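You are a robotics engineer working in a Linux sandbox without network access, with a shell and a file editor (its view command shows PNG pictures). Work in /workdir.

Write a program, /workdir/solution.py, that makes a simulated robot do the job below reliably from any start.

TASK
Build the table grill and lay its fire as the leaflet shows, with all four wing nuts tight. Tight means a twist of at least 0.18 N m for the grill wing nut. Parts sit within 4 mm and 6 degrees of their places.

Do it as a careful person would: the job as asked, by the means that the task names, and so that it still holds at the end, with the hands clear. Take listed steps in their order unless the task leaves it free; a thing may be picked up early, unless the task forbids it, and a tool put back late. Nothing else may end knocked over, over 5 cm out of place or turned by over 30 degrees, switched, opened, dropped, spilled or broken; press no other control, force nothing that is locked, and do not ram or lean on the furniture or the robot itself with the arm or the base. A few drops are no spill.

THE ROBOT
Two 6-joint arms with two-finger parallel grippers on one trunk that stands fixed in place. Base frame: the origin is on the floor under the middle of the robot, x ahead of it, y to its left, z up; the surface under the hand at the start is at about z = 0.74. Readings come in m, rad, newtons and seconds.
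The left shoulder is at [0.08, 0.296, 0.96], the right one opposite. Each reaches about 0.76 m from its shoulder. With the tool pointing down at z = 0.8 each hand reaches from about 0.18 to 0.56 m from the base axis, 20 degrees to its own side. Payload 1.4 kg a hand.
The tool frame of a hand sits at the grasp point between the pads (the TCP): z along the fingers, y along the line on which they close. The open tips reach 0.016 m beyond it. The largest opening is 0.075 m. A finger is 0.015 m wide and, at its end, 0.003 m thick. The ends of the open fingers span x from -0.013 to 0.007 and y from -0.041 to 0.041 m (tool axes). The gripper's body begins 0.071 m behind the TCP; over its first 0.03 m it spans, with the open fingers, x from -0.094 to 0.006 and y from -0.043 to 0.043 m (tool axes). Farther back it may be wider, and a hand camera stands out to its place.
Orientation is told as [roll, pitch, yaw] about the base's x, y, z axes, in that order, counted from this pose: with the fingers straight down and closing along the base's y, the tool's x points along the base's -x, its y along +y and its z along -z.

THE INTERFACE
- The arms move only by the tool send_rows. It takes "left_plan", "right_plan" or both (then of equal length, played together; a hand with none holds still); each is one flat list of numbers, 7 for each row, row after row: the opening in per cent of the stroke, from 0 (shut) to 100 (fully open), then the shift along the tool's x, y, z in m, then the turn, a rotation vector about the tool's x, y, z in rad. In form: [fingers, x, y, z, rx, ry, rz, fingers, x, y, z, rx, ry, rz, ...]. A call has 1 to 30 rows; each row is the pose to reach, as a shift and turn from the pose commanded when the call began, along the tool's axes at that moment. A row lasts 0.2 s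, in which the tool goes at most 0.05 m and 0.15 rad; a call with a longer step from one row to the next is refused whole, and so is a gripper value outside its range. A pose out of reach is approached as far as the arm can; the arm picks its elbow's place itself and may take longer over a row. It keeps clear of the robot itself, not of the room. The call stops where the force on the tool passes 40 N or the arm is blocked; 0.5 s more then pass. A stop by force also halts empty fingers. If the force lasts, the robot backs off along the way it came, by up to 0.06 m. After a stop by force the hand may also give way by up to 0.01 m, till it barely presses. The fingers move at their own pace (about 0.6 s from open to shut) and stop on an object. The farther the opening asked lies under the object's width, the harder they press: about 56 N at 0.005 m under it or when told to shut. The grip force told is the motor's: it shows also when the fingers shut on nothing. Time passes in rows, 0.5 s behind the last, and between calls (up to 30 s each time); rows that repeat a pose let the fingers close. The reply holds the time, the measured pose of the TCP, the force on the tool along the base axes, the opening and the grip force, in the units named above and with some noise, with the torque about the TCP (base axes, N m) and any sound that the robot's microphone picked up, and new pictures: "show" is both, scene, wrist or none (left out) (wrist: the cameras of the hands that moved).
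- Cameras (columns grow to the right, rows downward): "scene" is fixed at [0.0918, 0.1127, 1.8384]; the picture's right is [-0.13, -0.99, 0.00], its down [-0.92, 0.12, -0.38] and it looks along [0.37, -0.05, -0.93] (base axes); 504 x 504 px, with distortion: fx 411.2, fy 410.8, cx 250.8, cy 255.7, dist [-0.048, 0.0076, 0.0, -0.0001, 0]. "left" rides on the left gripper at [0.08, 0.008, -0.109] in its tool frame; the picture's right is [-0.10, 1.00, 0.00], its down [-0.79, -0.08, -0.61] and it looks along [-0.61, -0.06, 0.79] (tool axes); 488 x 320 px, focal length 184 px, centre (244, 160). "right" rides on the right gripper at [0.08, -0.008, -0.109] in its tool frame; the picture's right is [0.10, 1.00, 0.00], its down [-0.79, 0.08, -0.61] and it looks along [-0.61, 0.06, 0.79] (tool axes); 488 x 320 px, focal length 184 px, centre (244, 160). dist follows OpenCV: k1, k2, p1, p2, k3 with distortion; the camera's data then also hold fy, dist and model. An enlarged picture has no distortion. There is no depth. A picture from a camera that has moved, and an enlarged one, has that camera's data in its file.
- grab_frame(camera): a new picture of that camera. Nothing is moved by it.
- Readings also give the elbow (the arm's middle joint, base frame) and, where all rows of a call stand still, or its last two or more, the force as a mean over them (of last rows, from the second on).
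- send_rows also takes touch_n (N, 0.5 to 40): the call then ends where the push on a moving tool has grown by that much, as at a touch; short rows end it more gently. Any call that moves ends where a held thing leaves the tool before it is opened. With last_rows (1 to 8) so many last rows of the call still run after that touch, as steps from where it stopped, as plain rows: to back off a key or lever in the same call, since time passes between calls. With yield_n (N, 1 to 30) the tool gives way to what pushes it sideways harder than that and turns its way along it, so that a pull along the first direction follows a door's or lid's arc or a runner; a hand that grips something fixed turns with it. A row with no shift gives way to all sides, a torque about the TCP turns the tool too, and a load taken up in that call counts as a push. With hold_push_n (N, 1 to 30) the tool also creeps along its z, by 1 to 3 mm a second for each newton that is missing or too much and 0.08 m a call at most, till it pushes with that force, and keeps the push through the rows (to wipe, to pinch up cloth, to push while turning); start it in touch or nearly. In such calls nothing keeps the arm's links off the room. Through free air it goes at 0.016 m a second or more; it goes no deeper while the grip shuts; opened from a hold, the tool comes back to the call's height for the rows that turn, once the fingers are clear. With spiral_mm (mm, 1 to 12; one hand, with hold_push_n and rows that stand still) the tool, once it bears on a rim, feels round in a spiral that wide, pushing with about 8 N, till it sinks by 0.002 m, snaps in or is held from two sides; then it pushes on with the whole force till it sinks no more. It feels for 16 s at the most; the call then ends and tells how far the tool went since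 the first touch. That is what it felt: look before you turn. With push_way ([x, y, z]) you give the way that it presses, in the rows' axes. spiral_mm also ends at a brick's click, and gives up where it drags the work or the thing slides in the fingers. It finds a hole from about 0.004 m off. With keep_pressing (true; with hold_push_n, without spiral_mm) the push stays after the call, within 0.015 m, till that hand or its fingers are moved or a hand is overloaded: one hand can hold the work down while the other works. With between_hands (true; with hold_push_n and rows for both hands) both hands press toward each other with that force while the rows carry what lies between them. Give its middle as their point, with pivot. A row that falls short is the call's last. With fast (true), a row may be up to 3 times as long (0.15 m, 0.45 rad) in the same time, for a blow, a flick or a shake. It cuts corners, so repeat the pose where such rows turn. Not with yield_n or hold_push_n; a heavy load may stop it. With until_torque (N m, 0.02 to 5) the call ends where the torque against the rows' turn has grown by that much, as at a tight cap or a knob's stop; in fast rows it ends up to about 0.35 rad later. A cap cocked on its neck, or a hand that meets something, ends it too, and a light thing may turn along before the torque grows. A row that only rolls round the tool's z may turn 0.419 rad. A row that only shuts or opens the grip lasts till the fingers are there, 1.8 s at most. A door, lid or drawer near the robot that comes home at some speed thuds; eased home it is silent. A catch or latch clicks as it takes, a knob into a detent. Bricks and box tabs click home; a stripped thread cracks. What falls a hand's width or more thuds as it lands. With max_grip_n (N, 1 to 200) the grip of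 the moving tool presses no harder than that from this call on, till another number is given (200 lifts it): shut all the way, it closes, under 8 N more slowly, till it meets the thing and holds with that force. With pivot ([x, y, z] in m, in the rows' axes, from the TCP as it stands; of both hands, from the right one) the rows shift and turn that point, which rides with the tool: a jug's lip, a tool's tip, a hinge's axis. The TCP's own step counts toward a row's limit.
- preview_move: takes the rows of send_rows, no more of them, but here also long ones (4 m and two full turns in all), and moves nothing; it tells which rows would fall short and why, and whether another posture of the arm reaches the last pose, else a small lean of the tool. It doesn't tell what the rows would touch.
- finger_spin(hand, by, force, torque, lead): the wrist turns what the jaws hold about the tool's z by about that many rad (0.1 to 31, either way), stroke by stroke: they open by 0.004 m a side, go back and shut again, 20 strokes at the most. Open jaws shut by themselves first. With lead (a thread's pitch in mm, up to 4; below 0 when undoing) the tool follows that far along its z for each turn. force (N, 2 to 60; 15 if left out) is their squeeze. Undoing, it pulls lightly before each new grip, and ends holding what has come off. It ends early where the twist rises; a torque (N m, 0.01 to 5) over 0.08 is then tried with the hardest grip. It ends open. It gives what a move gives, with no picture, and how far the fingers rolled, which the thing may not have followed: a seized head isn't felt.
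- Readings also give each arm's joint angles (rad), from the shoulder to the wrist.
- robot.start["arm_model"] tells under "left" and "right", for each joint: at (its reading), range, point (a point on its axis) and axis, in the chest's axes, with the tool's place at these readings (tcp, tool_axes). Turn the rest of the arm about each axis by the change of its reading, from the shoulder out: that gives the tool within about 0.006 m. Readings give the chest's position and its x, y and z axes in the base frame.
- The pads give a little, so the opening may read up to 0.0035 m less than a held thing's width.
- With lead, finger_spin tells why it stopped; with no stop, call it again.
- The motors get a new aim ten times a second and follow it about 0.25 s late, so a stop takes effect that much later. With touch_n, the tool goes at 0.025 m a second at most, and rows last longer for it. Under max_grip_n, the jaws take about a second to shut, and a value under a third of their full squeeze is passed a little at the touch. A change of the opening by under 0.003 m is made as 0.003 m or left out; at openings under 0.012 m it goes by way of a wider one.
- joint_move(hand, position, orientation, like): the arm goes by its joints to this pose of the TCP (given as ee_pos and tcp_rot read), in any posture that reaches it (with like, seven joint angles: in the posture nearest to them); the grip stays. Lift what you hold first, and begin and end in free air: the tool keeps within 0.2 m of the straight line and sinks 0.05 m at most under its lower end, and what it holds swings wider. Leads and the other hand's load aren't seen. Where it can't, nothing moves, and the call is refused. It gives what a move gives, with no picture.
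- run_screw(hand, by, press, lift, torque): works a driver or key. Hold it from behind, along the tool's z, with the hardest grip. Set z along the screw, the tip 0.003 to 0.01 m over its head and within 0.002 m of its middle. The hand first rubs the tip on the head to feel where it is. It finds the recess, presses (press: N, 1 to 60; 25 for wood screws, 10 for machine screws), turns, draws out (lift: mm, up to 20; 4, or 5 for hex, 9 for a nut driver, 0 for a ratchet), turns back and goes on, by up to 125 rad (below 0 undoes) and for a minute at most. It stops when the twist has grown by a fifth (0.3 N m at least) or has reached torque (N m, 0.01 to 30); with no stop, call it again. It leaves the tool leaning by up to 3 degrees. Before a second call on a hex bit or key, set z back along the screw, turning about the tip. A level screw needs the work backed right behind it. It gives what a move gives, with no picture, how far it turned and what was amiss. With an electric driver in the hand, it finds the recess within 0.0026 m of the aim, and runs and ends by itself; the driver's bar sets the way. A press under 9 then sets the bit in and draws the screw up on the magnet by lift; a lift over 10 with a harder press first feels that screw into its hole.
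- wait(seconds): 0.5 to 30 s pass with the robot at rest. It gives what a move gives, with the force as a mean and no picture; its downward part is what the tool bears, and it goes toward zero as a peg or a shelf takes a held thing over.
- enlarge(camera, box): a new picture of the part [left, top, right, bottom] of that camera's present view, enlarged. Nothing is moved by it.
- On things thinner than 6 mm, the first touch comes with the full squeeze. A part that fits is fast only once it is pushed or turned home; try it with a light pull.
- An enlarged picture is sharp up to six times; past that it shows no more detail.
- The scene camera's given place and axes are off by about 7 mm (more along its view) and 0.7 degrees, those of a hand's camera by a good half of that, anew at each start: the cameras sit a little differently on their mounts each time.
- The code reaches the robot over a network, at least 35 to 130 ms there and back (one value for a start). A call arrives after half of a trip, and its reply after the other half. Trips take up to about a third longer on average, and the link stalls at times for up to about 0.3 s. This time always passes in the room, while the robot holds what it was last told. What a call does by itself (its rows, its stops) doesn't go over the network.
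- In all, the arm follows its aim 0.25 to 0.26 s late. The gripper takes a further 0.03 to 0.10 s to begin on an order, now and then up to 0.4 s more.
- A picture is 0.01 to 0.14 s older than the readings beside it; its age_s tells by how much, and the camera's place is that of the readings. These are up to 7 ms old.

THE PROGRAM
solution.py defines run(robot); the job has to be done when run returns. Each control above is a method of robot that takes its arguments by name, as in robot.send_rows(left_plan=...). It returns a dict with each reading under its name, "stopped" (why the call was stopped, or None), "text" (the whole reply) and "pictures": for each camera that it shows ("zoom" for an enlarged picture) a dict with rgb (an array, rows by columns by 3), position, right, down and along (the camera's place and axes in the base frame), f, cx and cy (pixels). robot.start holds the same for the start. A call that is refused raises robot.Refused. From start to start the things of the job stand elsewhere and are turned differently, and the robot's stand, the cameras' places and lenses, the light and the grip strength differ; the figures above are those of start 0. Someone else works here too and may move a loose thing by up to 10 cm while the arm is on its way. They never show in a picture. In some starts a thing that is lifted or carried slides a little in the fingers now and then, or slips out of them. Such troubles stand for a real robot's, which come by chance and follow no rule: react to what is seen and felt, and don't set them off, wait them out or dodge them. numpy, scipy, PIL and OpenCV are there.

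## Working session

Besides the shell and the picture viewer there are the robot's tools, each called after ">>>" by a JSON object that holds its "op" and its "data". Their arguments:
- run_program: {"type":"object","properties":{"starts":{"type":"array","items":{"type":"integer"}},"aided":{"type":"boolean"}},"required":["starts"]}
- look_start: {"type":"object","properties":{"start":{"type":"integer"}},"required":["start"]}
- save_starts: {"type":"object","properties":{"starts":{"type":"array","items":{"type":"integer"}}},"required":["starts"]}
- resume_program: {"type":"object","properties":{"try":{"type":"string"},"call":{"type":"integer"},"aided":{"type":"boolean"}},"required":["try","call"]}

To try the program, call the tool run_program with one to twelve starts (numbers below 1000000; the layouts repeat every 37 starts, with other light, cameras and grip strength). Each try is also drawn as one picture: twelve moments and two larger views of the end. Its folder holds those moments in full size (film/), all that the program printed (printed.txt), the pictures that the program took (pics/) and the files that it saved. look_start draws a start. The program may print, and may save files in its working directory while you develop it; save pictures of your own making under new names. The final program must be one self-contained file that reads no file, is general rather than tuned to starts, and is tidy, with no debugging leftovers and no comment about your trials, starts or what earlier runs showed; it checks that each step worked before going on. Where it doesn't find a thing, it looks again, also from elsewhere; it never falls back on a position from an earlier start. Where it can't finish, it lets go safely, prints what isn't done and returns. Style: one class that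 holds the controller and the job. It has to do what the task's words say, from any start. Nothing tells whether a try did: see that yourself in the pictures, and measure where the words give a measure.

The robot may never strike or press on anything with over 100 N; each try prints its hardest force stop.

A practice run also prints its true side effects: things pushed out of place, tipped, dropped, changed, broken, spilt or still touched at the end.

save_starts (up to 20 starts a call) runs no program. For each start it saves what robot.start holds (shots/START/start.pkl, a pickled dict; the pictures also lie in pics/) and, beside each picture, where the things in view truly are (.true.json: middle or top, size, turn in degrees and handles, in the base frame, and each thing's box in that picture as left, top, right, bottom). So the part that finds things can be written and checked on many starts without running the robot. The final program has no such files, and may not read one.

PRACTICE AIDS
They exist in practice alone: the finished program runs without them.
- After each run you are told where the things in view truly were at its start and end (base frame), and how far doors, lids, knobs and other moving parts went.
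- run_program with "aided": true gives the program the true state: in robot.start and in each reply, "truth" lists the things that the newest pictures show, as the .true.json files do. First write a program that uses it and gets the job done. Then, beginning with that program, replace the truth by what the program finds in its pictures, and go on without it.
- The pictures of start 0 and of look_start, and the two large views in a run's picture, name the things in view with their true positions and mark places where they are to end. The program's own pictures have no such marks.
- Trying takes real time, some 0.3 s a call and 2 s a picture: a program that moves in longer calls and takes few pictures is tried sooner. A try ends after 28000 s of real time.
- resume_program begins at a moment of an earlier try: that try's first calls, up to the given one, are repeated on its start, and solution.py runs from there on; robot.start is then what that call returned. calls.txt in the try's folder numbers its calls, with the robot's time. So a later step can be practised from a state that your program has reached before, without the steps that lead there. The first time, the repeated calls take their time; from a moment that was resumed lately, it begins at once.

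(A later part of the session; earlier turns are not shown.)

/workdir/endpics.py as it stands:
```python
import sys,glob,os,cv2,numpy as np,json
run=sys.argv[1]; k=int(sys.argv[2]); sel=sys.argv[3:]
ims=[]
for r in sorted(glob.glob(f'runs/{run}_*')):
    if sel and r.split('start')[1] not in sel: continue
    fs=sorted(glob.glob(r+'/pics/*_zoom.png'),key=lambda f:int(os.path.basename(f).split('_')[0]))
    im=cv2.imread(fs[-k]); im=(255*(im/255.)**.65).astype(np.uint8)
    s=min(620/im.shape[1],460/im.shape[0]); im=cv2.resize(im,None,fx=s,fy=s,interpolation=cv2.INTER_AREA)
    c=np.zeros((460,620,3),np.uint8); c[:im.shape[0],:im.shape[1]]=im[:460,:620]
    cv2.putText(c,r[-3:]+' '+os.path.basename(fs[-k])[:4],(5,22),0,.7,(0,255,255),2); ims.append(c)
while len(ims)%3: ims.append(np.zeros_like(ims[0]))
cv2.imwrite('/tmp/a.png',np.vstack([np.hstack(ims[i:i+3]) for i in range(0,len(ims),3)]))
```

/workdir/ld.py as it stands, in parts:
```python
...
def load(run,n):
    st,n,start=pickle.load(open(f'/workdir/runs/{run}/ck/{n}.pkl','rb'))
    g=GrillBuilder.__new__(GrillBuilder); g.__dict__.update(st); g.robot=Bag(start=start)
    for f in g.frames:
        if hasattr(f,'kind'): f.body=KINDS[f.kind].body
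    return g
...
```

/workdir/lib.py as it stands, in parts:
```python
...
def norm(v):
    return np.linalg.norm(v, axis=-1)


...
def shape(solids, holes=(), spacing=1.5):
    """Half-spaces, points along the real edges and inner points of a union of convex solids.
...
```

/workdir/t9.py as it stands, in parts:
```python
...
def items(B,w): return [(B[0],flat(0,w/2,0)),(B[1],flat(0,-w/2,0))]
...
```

View /tmp/a1.png

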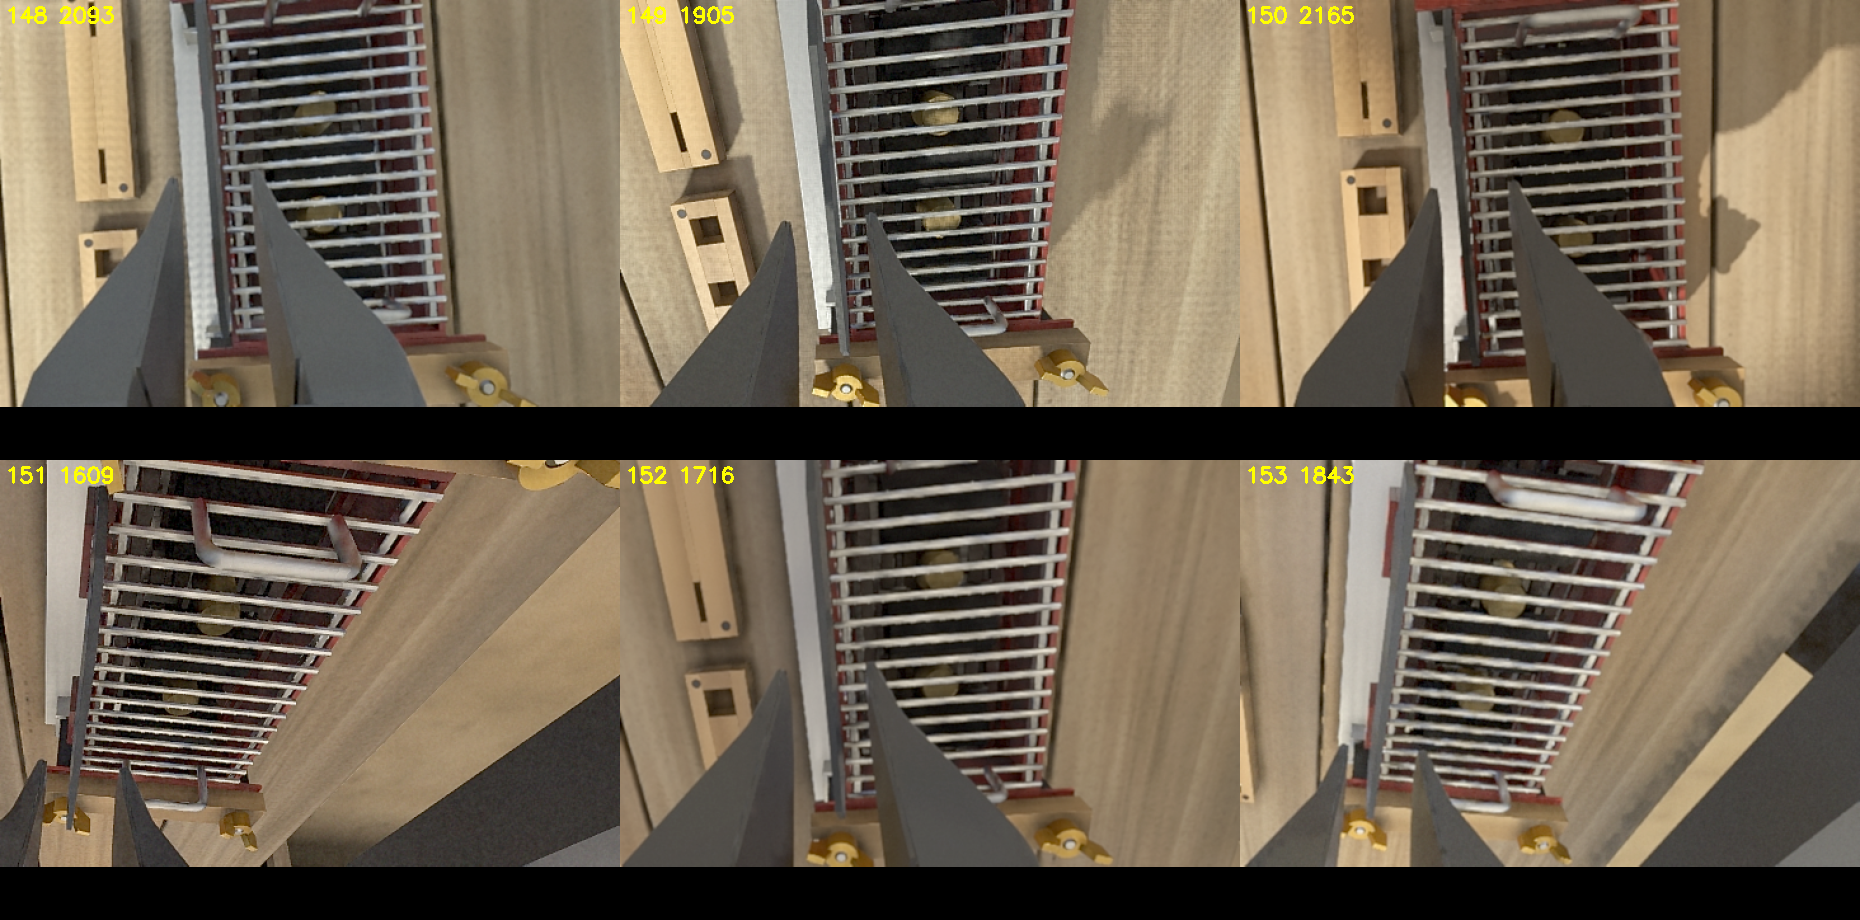

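View /tmp/a.png

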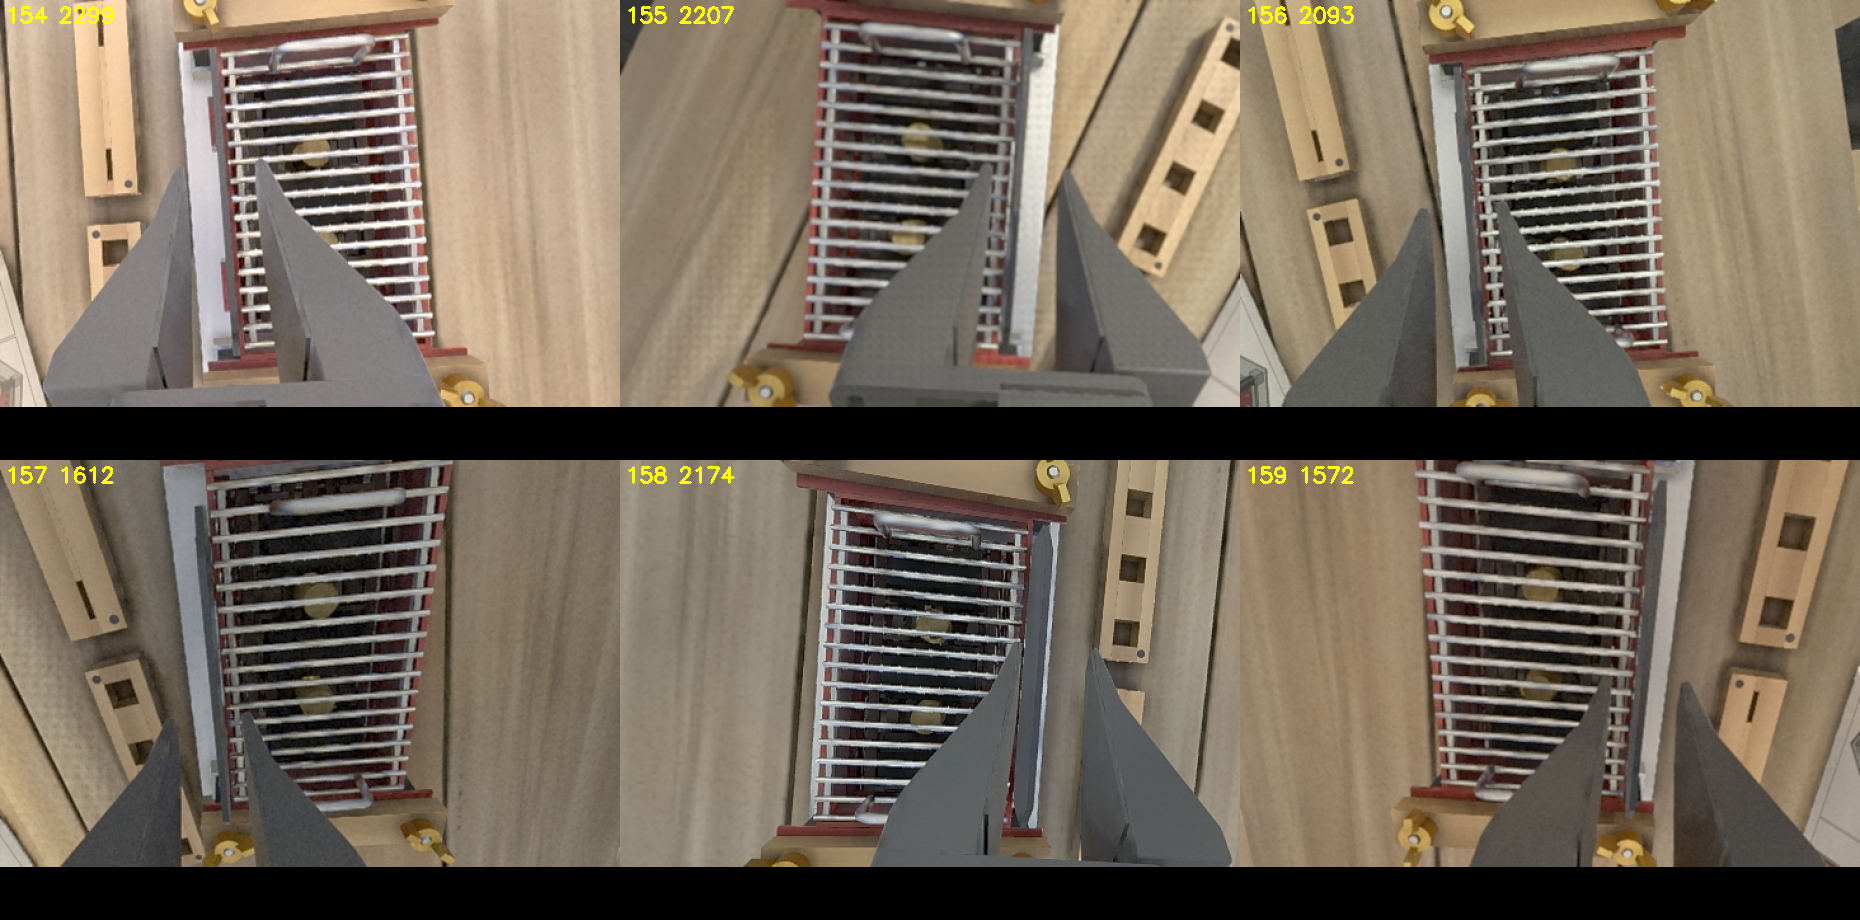

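```bash
cd /workdir && sed -n 1,125p src/2_parts.py; cat runs/074_start148/pics/2093_zoom.json
```

```text
# ---------------------------------------------------------------- the parts (mm, origin at the middle of the foot)

CORNERS = [(100, 55), (100, -55), (-100, 55), (-100, -55)]
PLATE = ([block(120, 75, (2, 6))] + walls(76.8, 41.8, 2.4, (6, 10.2))
         + mirrored(walls(8.6, 8.6, 2.7, (6, 24), CORNERS[0]), 0, 1))
PAN_RIMS = [[(70 + r, 0), *ring(r, (70, 35), 12)[:4], (0, 35 + r)] for r in (5, 3.5)]
PAN = [block(73.5, 38.5, (0, 2))] + mirrored(
    [prism([rim[k + i] for rim in PAN_RIMS for i in (0, 1)], 0, 16) for k in range(5)], 0, 1)
LEG = [block(8, 8, (0, 62)), np.r_[prism(ring(3), 62, 89), prism(ring(2), 89, 90)]]
STUD_TIP = (0, 0, 0.088)
POCKETS = mirrored([block((31.5, 34.5), (50, 54), (20, 45)), block((55.5, 58.5), (50, 54), (20, 45)),
                    block((31.5, 58.5), (54, 57), (20, 45))], 0)
BOWL = (walls(82, 47, 3, (0, 45)) + mirrored([block(82, (39, 47), (0, 3))], 1)
        + mirrored([block((85, 115), 68, (42, 45))], 0) + POCKETS)
HANDLE = [block(11, 70, (0, 14))]
NUT = [prism(ring(8), 0, 10)] + mirrored([prism([(5, 1), (8, 1), (17, 8), (17, 18), (9, 18), (5, 10)], -2, 2, 1)], 0)
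NUT_ROLL = 0.35  # rad by which a nut on its hub's side rolls till a wing bears
GRATE = (mirrored([block((76, 80), 45.5, (0, 5))], 0) + mirrored([block(76, (41.5, 45.5), (0, 5))], 1)
         + [block(76, (y - 3.4, y + 3.4), (0, 5)) for y in range(-33, 34, 11)]
         + mirrored([block((x - 1.25, x + 1.25), (12, 28.4), (5, 15)) for x in (17.2, 34.8, 69.5)], 0, 1))
LOG = [prism(ring(16, (0, 13.86), 6), -25, 25, 1)]
LIGHTER = [np.r_[prism(ring(9, sides=24), 2.4, 27.6), prism(ring(8, sides=24), 0, 30)]]
RACK = ([prism(ring(1.5, (k * 9.8, 6.3), 12), -49.5, 49.5, 1) for k in range(-8, 9)]
        + mirrored([block(80, (42.4, 45.6), (0, 4.6))], 1)
        + mirrored([prism(ring(2.5, (68.4, 34.3), 12), -19, 19, 1)], 0)
        + mirrored([prism(ring(2.5, (68.4, 22), 12), 6.3, 31.3)], 0, 1))
SHIELD = ([prism([(s * x, z) for s in (1, -1) for x, z in ((70, 20), (70, 62), (55, 78))], -1.5, 1.5, 1)]
          + mirrored([block((35, 55), 1.5, (0, 20))], 0))
LEG_STAND = [block(85, 18, (0, 20))]
SOCKET = np.array([(1, 1), (-1, 1), (-1, -1), (1, -1)]) * 8.9
SHIELD_STAND = [block(66, 20, (0, 20))]
LEAFLET = [prism([(15 * k + x, 25.6 * k + z) for k in (strip, strip + 1) for x, z in ((0, 2), (3, 0))], -209, 209, 1)
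           for strip in range(10)]
TRUNK = ([block((60, 166), 430, (z, z + 12)) for z in range(776, 872, 12)]
         + mirrored([prism(ring(72, (60, 300), 8), z, z + 30) for z in range(880, 1000, 30)], 1))

# Colours as log(R/G), log(G/B), log(G), less those of the table top: the mean, then the scatter.
STEEL = (-0.16, -0.23, 0.35), (0.06, 0.1, 0.7)
IRON = (-0.14, -0.23, -1.0), (0.08, 0.12, 0.6)
PAPER = (-0.14, -0.14, 0.5), (0.1, 0.14, 0.8)
RED = (0.7, -0.08, -0.85), (0.3, 0.18, 0.8)
BEECH = (0.09, 0.15, 0.0), (0.055, 0.085, 0.65)
WOOL = (0.03, 0.27, 0.07), (0.055, 0.11, 0.65)
BRASS = (0.13, 0.6, -0.15), (0.13, 0.28, 0.8)
SEEN = 0.5  # the score from which a fit to a picture is believed, unless a kind has its own


def kind(solids, colour, period=PI, holes=(), spacing=1.5, bars=None, load=None, faces=1, **more):
    """A kind of thing; it is the same when turned by the period about z, or rolled about y to one of so many faces.

    Bars is a box that holds a row of like edges, which count less since one is easily taken for the next.
    A stand is known by its load; its broad top is an obstacle all over, not only along its edges.
    """
    body = looks = shape(solids, holes, spacing)
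    if bars is not None:
        body.span[((body.points > bars.min(0) * MM) & (body.points < bars.max(0) * MM)).all(1)] *= 0.15
    if load:
        loaded = [solid + place for place in load[2] for solid in load[1]]
        looks, inner = shape(solids + loaded), shape(loaded).inner
        looks.inner = inner[inner[:, 2] > body.high[2]]
        body.cloud = np.r_[body.cloud, np.mgrid[-1:1:40j, -1:1:11j, 1:2].reshape(3, -1).T * body.high]
    handling = {"clear": more.get("lead", 0) + 20, "play": 1.2, "push": 9, "squeeze": 200, "toll": 8, "guided": True,
                "grips": [], "aslant": [], "lying": [], "seen": SEEN, **more}
    middle = body.box.mean(0)
    rolls = [pose(middle, (0, 2 * PI * face / faces, 0)) @ pose(-middle) for face in range(faces)]
    return Bag(body=body, looks=looks, colour=np.array(colour), period=period, rolls=rolls, load=load, **handling)


# Seats are places on the foot plate. Clear is how far over its seat a part is in free air, lead where it meets what
# guides it, play how well it is lined up there, and push how much deeper it is then aimed.
# Guided parts cannot end off their seats.
# A grip is the point between the pads, the angle of the line they close on, the width there and a cost;
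# those listed as aslant may lean across the part, or lie askew on a nut's wing, since the pads square it up;
# that takes a toll for each rad. Those listed as lying are aslant grips on a part that has fallen over.
KINDS = {
    "trunk": kind(TRUNK, IRON, spacing=8),
    "plate": kind(PLATE, STEEL),
    "leaflet": kind(LEAFLET, PAPER, 2 * PI, spacing=4),
    "leg stand": kind(LEG_STAND, IRON, PI, [(SOCKET + (x, 0), 24) for x in range(-66, 67, 44)],
                      load=("leg", LEG, [(x, 0, 4) for x in range(-66, 67, 44)])),
    "shield stand": kind(SHIELD_STAND, IRON, load=("shield", SHIELD, [(0, 0, 4)])),
    "pan": kind(PAN, STEEL, seats=[(0, 0, 6)], lead=4.2,
                grips=[(x, y, 12, PI / 2, 1.5, abs(x) / 60) for x in (0, 30, -30, 55, -55) for y in (39.25, -39.25)]
                + [(x, 0, 12, 0, 1.5, 1) for x in (74.25, -74.25)]),
    "leg": kind(LEG, IRON, PI / 2, seats=[(*corner, 6) for corner in CORNERS], lead=17.6, play=0.6, push=10,
                grips=[(0, 0, z, angle, 16, abs(z - 44) / 40) for angle in (0, PI / 2) for z in (44, 53)],
                lying=[(0, 0, 48, angle, 16, 1) for angle in (0, PI / 2)]),
    "bowl": kind(BOWL, RED, 2 * PI, [(ring(4, corner), 45) for corner in CORNERS], seats=[(0, 0, 26)],
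                 clear=80, lead=28, push=20,
                 aslant=[(x, y, 28, PI / 2, 3, abs(x) / 30) for x in (0, 18, -18, 40, -40, 65, -65)
                         for y in (48.5, -48.5)]),
    "handle": kind(HANDLE, BEECH, PI, [(ring(3.8, (0, y)), 14) for y in (55, -55)], seats=[(100, 0, 71), (-100, 0, 71)],
                   lead=25, play=0.9, faces=2,
                   grips=[(0, y, 9, 0, 22, abs(y) / 40) for y in (0, 22, -22)],
                   aslant=[(0, y, 11, 0, 22, 3 + abs(y) / 40) for y in (0, 25, -25, 62, -62)]),
    "nut": kind(NUT, BRASS, PI, [(ring(3.3), 10)], 1.0, seats=[(*corner, 85) for corner in CORNERS], lead=11, play=0.6,
                grips=[(0, 0, 8, PI / 2, 16, 0), (0, 0, 12, 0, 34, 0.8), (0, 0, 8.5, 0, 34, 2)],
                aslant=[(x, 0, 16, PI / 2, 4, 6) for x in (15, -15)],
                lying=[(0, 0, 12, angle, 33, 1) for angle in (NUT_ROLL, -NUT_ROLL)]),
    "grate": kind(GRATE, IRON, bars=block(75, 43, (-1, 5.1)), seats=[(0, 0, 29)], lead=42, play=0.9, push=6,
                  grips=[(x, y, 12.3, 0, 37, abs(x) / 25) for x in (0, 52.15, -52.15) for y in (18, -18)]),
    "log": kind(LOG, IRON, faces=6, seen=0.43, seats=[(x, 0, 34) for x in (0, 52, -52)],
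                lead=10, push=13, squeeze=25, guided=False,
                grips=[(0, 0, 15, PI / 2, 50, 0)] + [(0, y, 14, 0, 32, 2 + abs(y) / 8) for y in (0, 15, -15)]),
    "lighter": kind(LIGHTER, WOOL, PI / 12, spacing=1.0, seats=[(26, 0, 34), (-26, 0, 34)],
                    lead=20, push=23, squeeze=20, guided=False,
                    grips=[(0, 0, z, angle, 18, (z - 24) / 2) for angle in np.arange(12) * PI / 12 for z in (24, 29)]),
    "rack": kind(RACK, STEEL, seats=[(0, 0, 66.2)], lead=5,
                 grips=[(x, y, 18, *way) for x in (68.4, -68.4)
                        for y, *way in ((0, PI / 2, 49, 0), (22, 0, 5, 0.5), (-22, 0, 5, 0.5))]),
    "shield": kind(SHIELD, IRON, seats=[(0, 52, 51)], lead=20, play=0.6, toll=25,
                   grips=[(x, 0, 62, PI / 2, 3, (x / 25) ** 2) for x in (0, 20, -20, 40, -40)],
                   aslant=[(x, 0, 75.5, PI / 2, 3, 2 + (x / 12) ** 2) for x in (0, 12, -12, 24, -24)]),
}
ORDER = ["pan", "leg", "bowl", "handle", "nut", "grate", "log", "lighter", "rack", "shield"]
THREAD = 0.006  # how far over its seat a nut meets the thread, whose pitch is 1 mm
TURNS = 38  # rad from there till it is tight
NUT_GRIP = (0, 0, 0.0105)
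TIGHT = 0.38  # N m as read, with the wrist's friction


def turns_of(name, place):
    """A pose in all the turns about its z that come to the same for a kind of part; a nut may have any."""
    period = PI / 12 if name == "nut" else KINDS[name].period
    return [place @ flat(0, 0, 0, turn) for turn in np.arange(0, 6.2, period)]
{"position": [0.4888, 0.0673, 1.0261], "right": [-0.9844, 0.1012, -0.144], "down": [0.0972, 0.9947, 0.0343], "along": [0.1467, 0.0198, -0.989], "f": 347.6, "cx": 163.5, "cy": 172.3, "age_s": 0.083}
```

```bash
cd /workdir && python3 endpics.py 074 2 && python3 -c "
import cv2; im=cv2.imread('/tmp/a.png'); print(im.shape); cv2.imwrite('/tmp/a.png',cv2.resize(im,None,fx=.9,fy=.9,interpolation=cv2.INTER_AREA))"
```

```text
(1840, 1860, 3)
```

View /tmp/a.png

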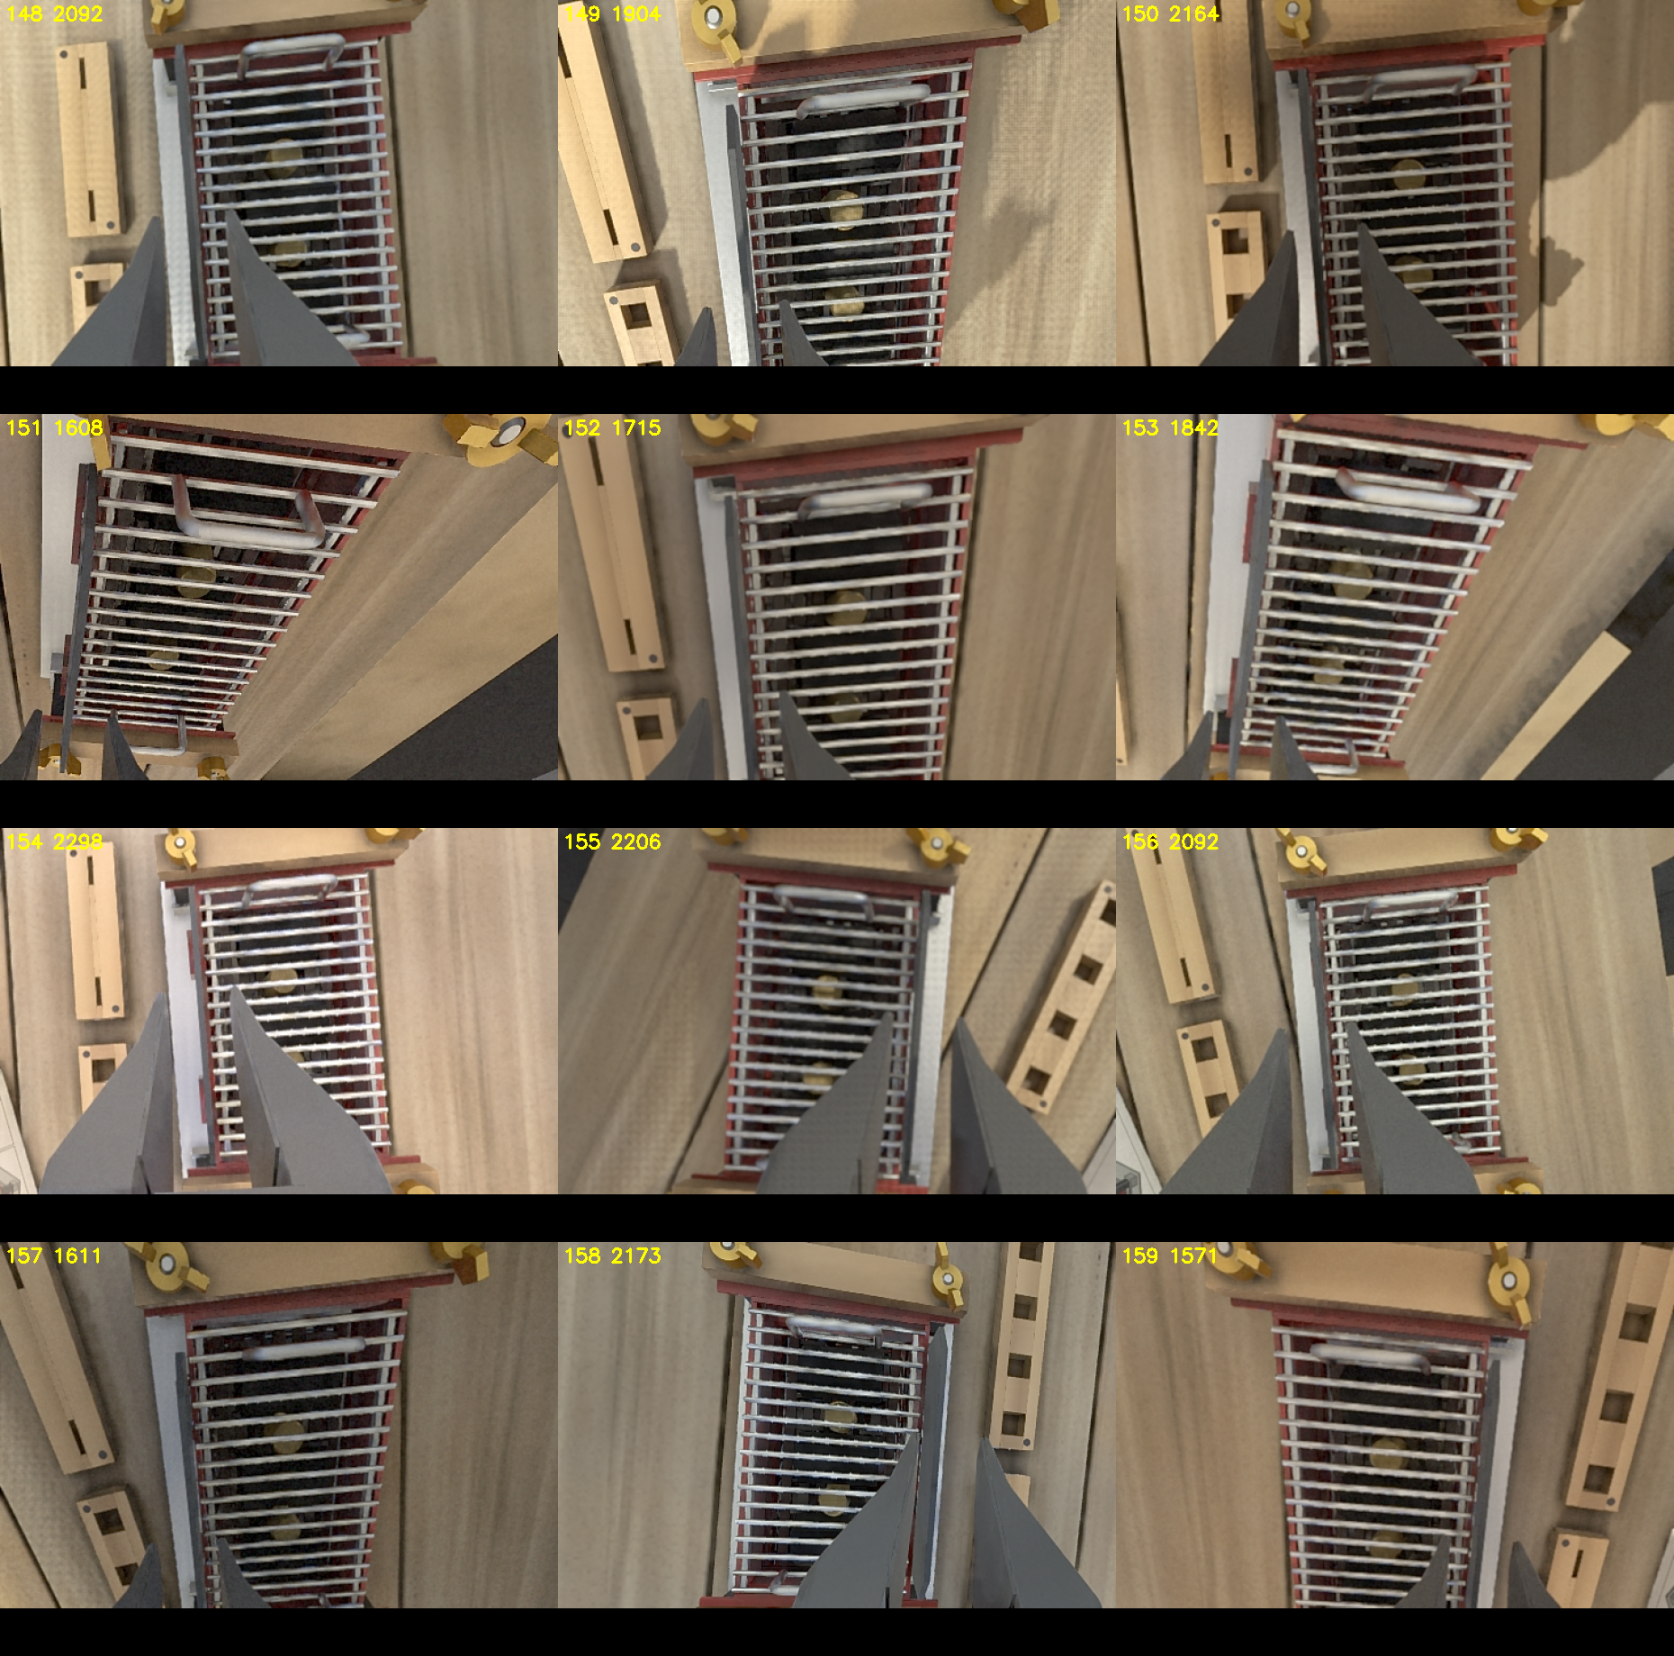

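```bash
cd /workdir && cat > sidepics.py <<'E'
import sys,glob,os,cv2,numpy as np,json
run=sys.argv[1]; ims=[]
for r in sorted(glob.glob(f'runs/{run}_*')):
    fs=sorted(glob.glob(r+'/pics/*_zoom.png'),key=lambda f:int(os.path.basename(f).split('_')[0]))
    P=lambda f:np.array(json.load(open(f[:-3]+'json'))['position'])
    f=next(f for f in fs[::-1] if np.linalg.norm(P(f)-P(fs[-1]))>.2)
    im=cv2.imread(f); im=(255*(im/255.)**.6).astype(np.uint8)
    s=min(420/im.shape[1],380/im.shape[0]); im=cv2.resize(im,None,fx=s,fy=s,interpolation=cv2.INTER_AREA)
    c=np.zeros((380,420,3),np.uint8); c[:im.shape[0],:im.shape[1]]=im[:380,:420]
    cv2.putText(c,r[-3:]+' %d'%(int(os.path.basename(f).split('_')[0])-int(os.path.basename(fs[-1]).split('_')[0])),(5,22),0,.7,(0,255,255),2); ims.append(c)
while len(ims)%4: ims.append(np.zeros_like(ims[0]))
cv2.imwrite('/tmp/a.png',np.vstack([np.hstack(ims[i:i+4]) for i in range(0,len(ims),4)]))
E
python3 sidepics.py 074
```

```text
(no output)
```

View /tmp/a.png

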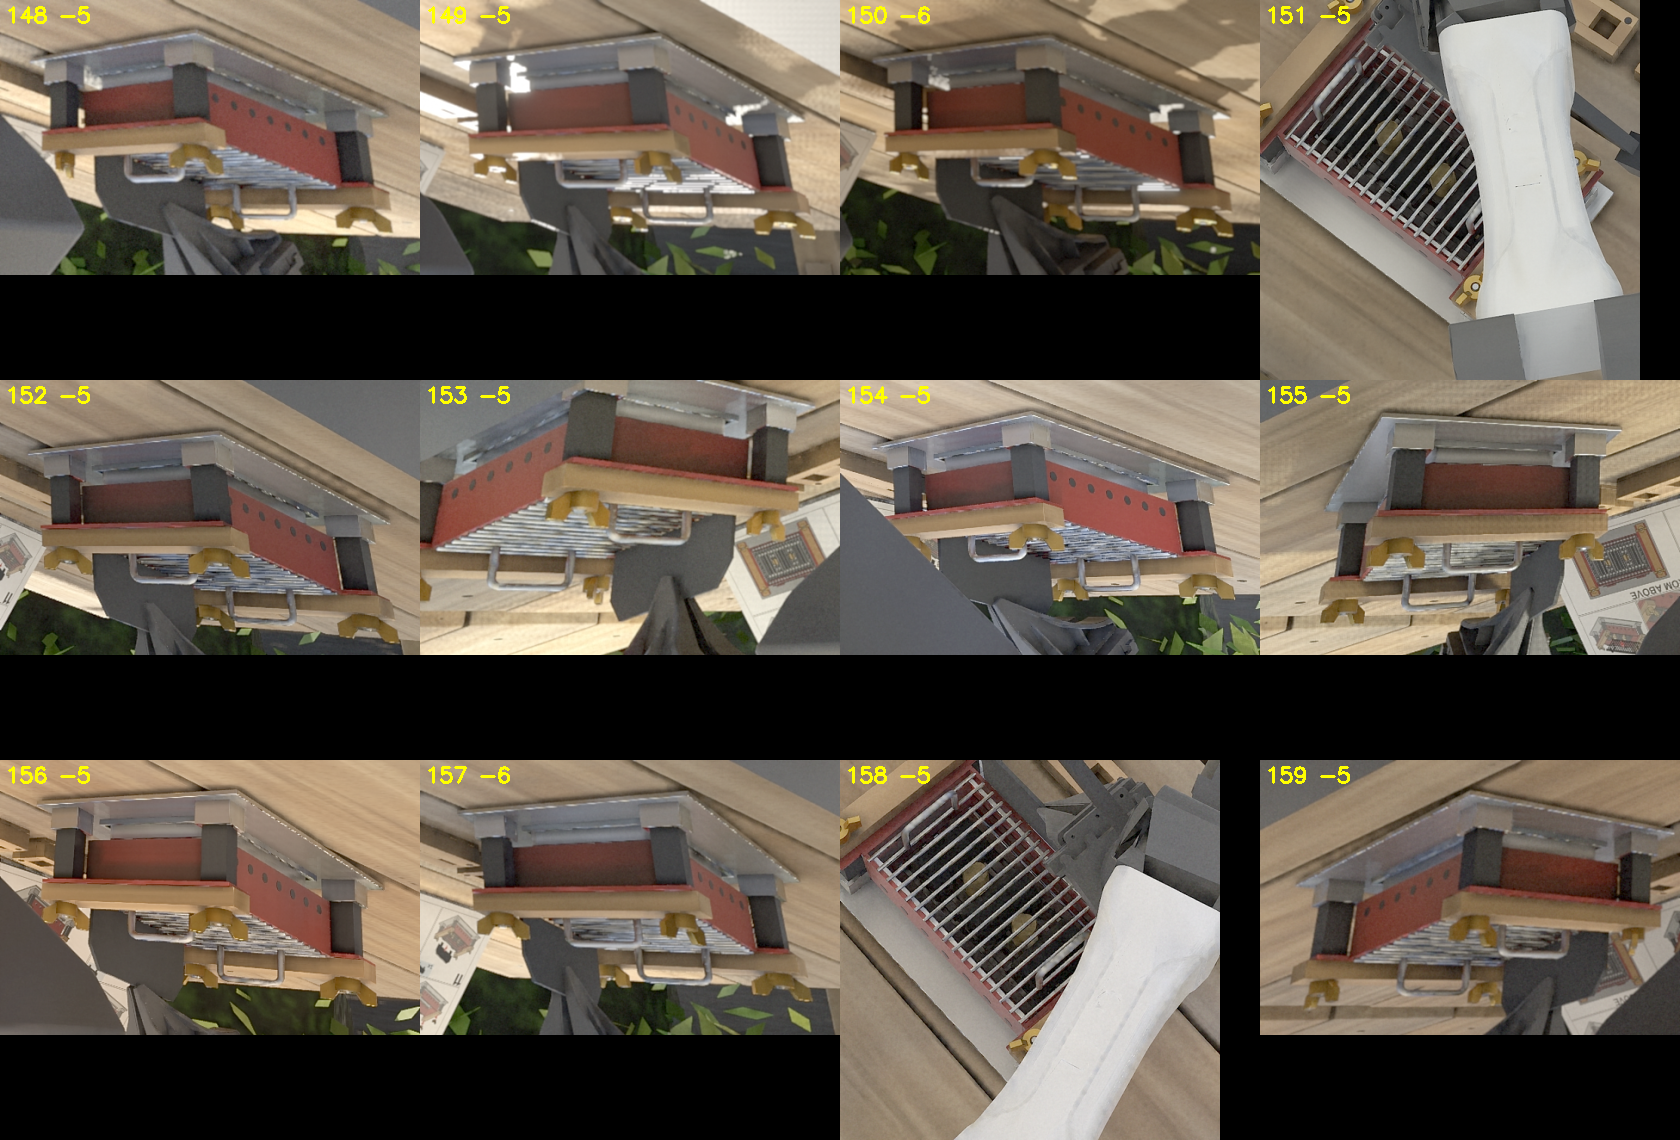

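```bash
cd /workdir && cat > off074.py <<'E'
import numpy as np
# plate, bowl, grate, logs x3, lighters x2, rack  (mm, deg)
D={148:[(464,54,90),(463,55,-90),(463,53,-90),(461,54,-90),(462,106,89),(464,0,90),(462,27),(464,79),(462,53,-90)],
149:[(400,121,-93),(399,121,-93),(401,122,87),(403,176,-95),(396,69,-93),(400,122,87),(400,97),(401,147),(400,121,-93)],
150:[(476,143,-89),(476,143,-88),(476,144,92),(474,197,91),(476,90,91),(474,144,92),(478,117),(474,171),(476,145,-88)],
151:[(364,94,-93),(364,94,-93),(364,94,-93),(366,149,-93),(360,42,-92),(363,95,-92),(361,70),(365,120),(363,93,87)],
152:[(411,110,-90),(411,109,-90),(410,109,-90),(411,161,90),(410,110,90),(411,57,90),(410,84),(411,136),(411,111,-90)],
153:[(331,32,91),(331,31,-89),(332,30,91),(331,-22,-89),(330,32,91),(330,84,-89),(331,58),(333,7),(331,30,-89)],
154:[(509,73,-89),(508,72,-89),(507,73,91),(509,20,-90),(507,127,-90),(508,73,-90),(508,99),(508,48),(507,71,-89)],
155:[(443,-34,110),(442,-34,-69),(441,-34,111),(460,-83,-69),(424,15,-69),(442,-34,-69),(450,-60),(434,-10),(444,-35,111)],
156:[(490,65,-97),(490,66,-97),(490,66,83),(493,65,83),(497,118,-97),(487,13,83),(487,40),(492,92),(489,65,83)],
157:[(415,140,-99),(416,139,-99),(416,139,-99),(406,87,-99),(415,140,-99),(424,191,-100),(412,113),(419,166),(416,140,-99)],
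158:[(511,14,-89),(511,14,-89),(511,13,-89),(509,65,92),(514,-41,-87),(511,11,-89),(511,37),(512,-14),(509,12,-89)],
159:[(403,-28,-88),(404,-27,-87),(405,-28,-87),(404,27,-86),(404,-27,-87),(406,-81,93),(404,-2),(406,-53),(404,-28,93)]}
def rel(b,p,seats):
    a=np.radians(b[2]%180); d=np.array(p[:2])-b[:2]; v=np.array([d@(np.cos(a),np.sin(a)),d@(-np.sin(a),np.cos(a))])
    s=min(seats,key=lambda s:abs(v[0]-s)); return v-(s,0),s
if __name__=='__main__':
  for n,r in D.items():
    out=''
    for p,seats in zip(r[3:],[(0,52,-52)]*3+[(26,-26)]*2+[(0,)]):
        v,s=rel(r[0],p,seats); g,_=rel(r[2],p,seats)
        out+=' |%3d %4.1f %4.1f =%.1f/%.1f'%(s,*v,np.hypot(*v),np.hypot(*g))
    print(n,out)
E
python3 off074.py; sed -n 1,140p src/3_vision.py | grep -n "^def " ; grep -n "^def " src/3_vision.py | tail -12; grep -n "    def " src/5_job.py src/7_plan.py | cut -c1-120 | head -70
```

```text
148  |  0 -0.0  3.0 =3.0/2.2 | 52  0.0  2.0 =2.0/1.4 |-52 -2.0 -0.0 =2.0/1.4 |-26 -1.0  2.0 =2.2/1.0 | 26 -1.0  0.0 =1.0/1.0 |  0 -1.0  2.0 =2.2/1.0
149  | 52  3.1 -0.1 =3.1/2.2 |-52 -0.1  1.3 =1.3/2.5 |  0  1.0  0.1 =1.0/1.0 |-26  2.0 -1.3 =2.4/1.0 | 26  0.0  0.4 =0.4/1.7 |  0  0.0  0.0 =0.0/1.4
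150  | 52  2.0  1.1 =2.3/1.0 |-52 -1.0  0.9 =1.4/2.7 |  0  1.0  2.0 =2.2/2.0 |-26 -0.0 -1.5 =1.5/1.5 | 26  2.0  1.5 =2.5/1.5 |  0  2.0 -0.0 =2.0/1.0
151  | 52  3.0  0.9 =3.2/3.2 |-52 -0.1  1.3 =1.3/1.3 |  0  0.9  1.1 =1.4/1.4 |-26  1.9  1.7 =2.6/2.6 | 26  0.0  0.4 =0.4/0.4 |  0 -1.1  0.9 =1.4/1.4
152  | 52 -1.0  0.0 =1.0/1.0 |  0 -0.0  1.0 =1.0/1.0 |-52 -1.0 -0.0 =1.0/1.0 |-26  0.0  1.0 =1.0/1.0 | 26  0.0  0.0 =0.0/1.4 |  0  1.0  0.0 =1.0/2.2
153  |-52 -2.0  0.9 =2.2/1.9 |  0  0.0  1.0 =1.0/2.8 | 52  0.0  0.1 =0.1/2.3 | 26 -0.0 -0.5 =0.5/2.1 |-26  1.0 -1.6 =1.8/3.0 |  0 -2.0  0.0 =2.0/1.0
154  |-52 -1.0  0.9 =1.4/1.5 | 52  2.0  1.1 =2.3/2.2 |  0  0.0  1.0 =1.0/1.0 | 26  0.0  0.5 =0.5/1.5 |-26  1.0  1.4 =1.8/1.1 |  0 -2.0  2.0 =2.8/2.0
155  |-52  0.1  0.8 =0.8/0.6 | 52  0.5  1.1 =1.2/1.7 |  0  0.3  0.9 =1.0/1.0 |-26 -0.8  2.3 =2.5/1.8 | 26 -0.4  0.2 =0.4/2.3 |  0 -1.3 -0.6 =1.4/3.2
156  |  0  0.4 -3.0 =3.0/3.2 | 52  1.5 -0.5 =1.5/0.8 |-52  0.0 -3.4 =3.4/3.6 |-26  0.8 -0.1 =0.8/0.3 | 26  1.0  1.3 =1.7/1.2 |  0 -0.1  1.0 =1.0/1.4
157  |-52 -1.8  0.6 =1.9/2.0 |  0  0.0  0.0 =0.0/1.4 | 52 -0.2 -0.9 =0.9/0.7 |-26 -1.1 -1.3 =1.7/0.3 | 26  0.3  0.1 =0.3/1.7 |  0  0.2 -1.0 =1.0/1.0
158  | 52 -1.0  1.1 =1.5/1.1 |-52 -3.0 -2.0 =3.7/2.9 |  0 -3.0  0.1 =3.0/2.0 | 26 -3.0 -0.4 =3.0/2.0 |-26 -2.0 -0.5 =2.1/1.1 |  0 -2.0  2.0 =2.8/2.2
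159  | 52  2.9 -2.9 =4.1/3.5 |  0  1.0 -1.0 =1.4/1.4 |-52 -1.1 -1.1 =1.6/2.0 | 26 -0.1 -1.9 =1.9/0.4 |-26  0.9 -2.1 =2.3/1.0 |  0 -0.0 -1.0 =1.0/1.0
7:def view_of(tiles):
25:def told_pose(picture):
30:def halved(view):
35:def project(view, points):
40:def unscreened(points, screens):
49:def visible_edges(view, body, T, screens=(), gap=4.0):
62:def edge_profiles(view, points, tangent, T, reach):
85:def peaks_of(strength):
93:def refine(peaks, slope, guess, widths):
106:def coarse_step(view, points, tangent, T, spread, count=3):
138:def align(view, items, start, spread, screens=(), gap=4.0):
138:def align(view, items, start, spread, screens=(), gap=4.0):
174:def tint_of(rgb):
179:def layer(view, eye, picture, z, area, cell):
188:def table_tint(view, eye, mask):
196:def likeness(tints, colour):
201:def edge_field(tints):
211:def outline(view, points):
215:def covered(view, screens):
228:def likely_spots(view, eye, name, rest, area, mask, wood, count):
273:def contrast(view, name, T, mask, wood):
288:def exposure(view, name, T, screens):
296:def recognise(view, eye, name, screens, area=WORK_AREA, rest=np.eye(4), count=6, askew=False):
src/5_job.py:9:    def __init__(self, robot):
src/5_job.py:20:    def add_frame(self, name, parent, place, spread, **more):
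src/5_job.py:26:    def add_thing(self, name, parent, place, spread):
src/5_job.py:31:    def add_arm(self, name, side):
src/5_job.py:46:    def told_tool(reply, name):
src/5_job.py:49:    def where(self, frame):
src/5_job.py:58:    def joint_error(joints):
src/5_job.py:61:    def influence(self, frame):
src/5_job.py:74:    def correct(self, change):
src/5_job.py:81:    def doubt(self, frame, spread, about=np.eye(4)):
src/5_job.py:86:    def put(self, frame, parent, place, spread, about=np.eye(4)):
src/5_job.py:92:    def lay(self, thing, place, within=3):
src/5_job.py:96:    def note_posture(self, arm, told):
src/5_job.py:110:    def picture(self, camera, box, zoom):
src/5_job.py:128:    def picture_of(self, camera, points, margin=0.008, zoom=1.9):
src/5_job.py:139:    def screens(self, camera, without=()):
src/5_job.py:156:    def group(self, thing):
src/5_job.py:160:    def pinched(self, frame):
src/5_job.py:164:    def fit(self, view, frame, items, screens):
src/5_job.py:182:    def measure(self, view, frame, items=None, least=SEEN, wide=False):
src/5_job.py:208:    def unsettle(self, thing, camera):
src/5_job.py:221:    def corners(self, *things):
src/5_job.py:224:    def look(self, camera, thing, margin=0.008):
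src/5_job.py:230:    def call(self, control, **arguments):
src/5_job.py:242:    def posture(self, arm, tool):
src/5_job.py:247:    def tools_at(self, arm, postures):
src/5_job.py:251:    def anchor(self, arm):
src/5_job.py:263:    def send(self, arm, aims, **options):
src/5_job.py:281:    def drive(self, arm, postures, speed=1.0, learn=0.3, force=(0, 0, 0), **options):
src/5_job.py:299:    def straight(self, arm, tool, start=None):
src/5_job.py:306:    def move(self, arm, tool, speed=0.5, **options):
src/5_job.py:313:    def nudge(self, arm, tool, points, upward):
src/5_job.py:329:    def miss(self, arm, tool, points, upward):
src/5_job.py:333:    def settle(self, arm, tool, points, within, upward=1.0, tries=5):
src/5_job.py:344:    def set_fingers(self, arm, opening, **options):
src/5_job.py:350:    def cloud(self, *without):
src/5_job.py:354:    def hazards(self, arm):
src/5_job.py:362:    def lifted(self, arm, tool, level):
src/5_job.py:374:    def route(self, arm, goal, room=0.02):
src/5_job.py:397:    def open_to(self, arm, opening):
src/5_job.py:404:    def travel(self, arm, tool):
src/5_job.py:415:    def park(self, *arms):
src/7_plan.py:3:    def loose(self, name):
src/7_plan.py:6:    def due(self, name):
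src/7_plan.py:12:    def seats(self, name):
src/7_plan.py:23:    def guides(self, name, seat):
src/7_plan.py:30:    def goal(self, name, seat):
src/7_plan.py:43:    def strain(self, arm, tools, lift):
src/7_plan.py:52:    def best_opening(tool, width, cloud, lift):
src/7_plan.py:65:    def plan(self, part, goals, lift, start=None, limit=np.inf, checks=150, known=None, others=None, bu
src/7_plan.py:79:        def room(tool, width, at, height):
src/7_plan.py:101:    def foreseen(self, part):
src/7_plan.py:108:    def distrust(self, arm, tools):
src/7_plan.py:113:    def shield_cost(self, seat):
src/7_plan.py:119:    def plan_step(self, name):
src/7_plan.py:131:    def free_spots(self, part):
src/7_plan.py:148:    def plan_relay(self, name, direct):
src/7_plan.py:167:    def plan_turn(self, part):
src/7_plan.py:190:    def plan_handover(self, first):
src/7_plan.py:210:    def plan_pickup(self, part):
src/7_plan.py:222:    def face_up(self, part):
src/7_plan.py:230:    def topples(part, way):
src/7_plan.py:234:    def shifts(self, part, way, stride):
src/7_plan.py:254:    def hooks(self, part, way):
src/7_plan.py:283:    def plan_drag(self, part, stride=0.01):
```

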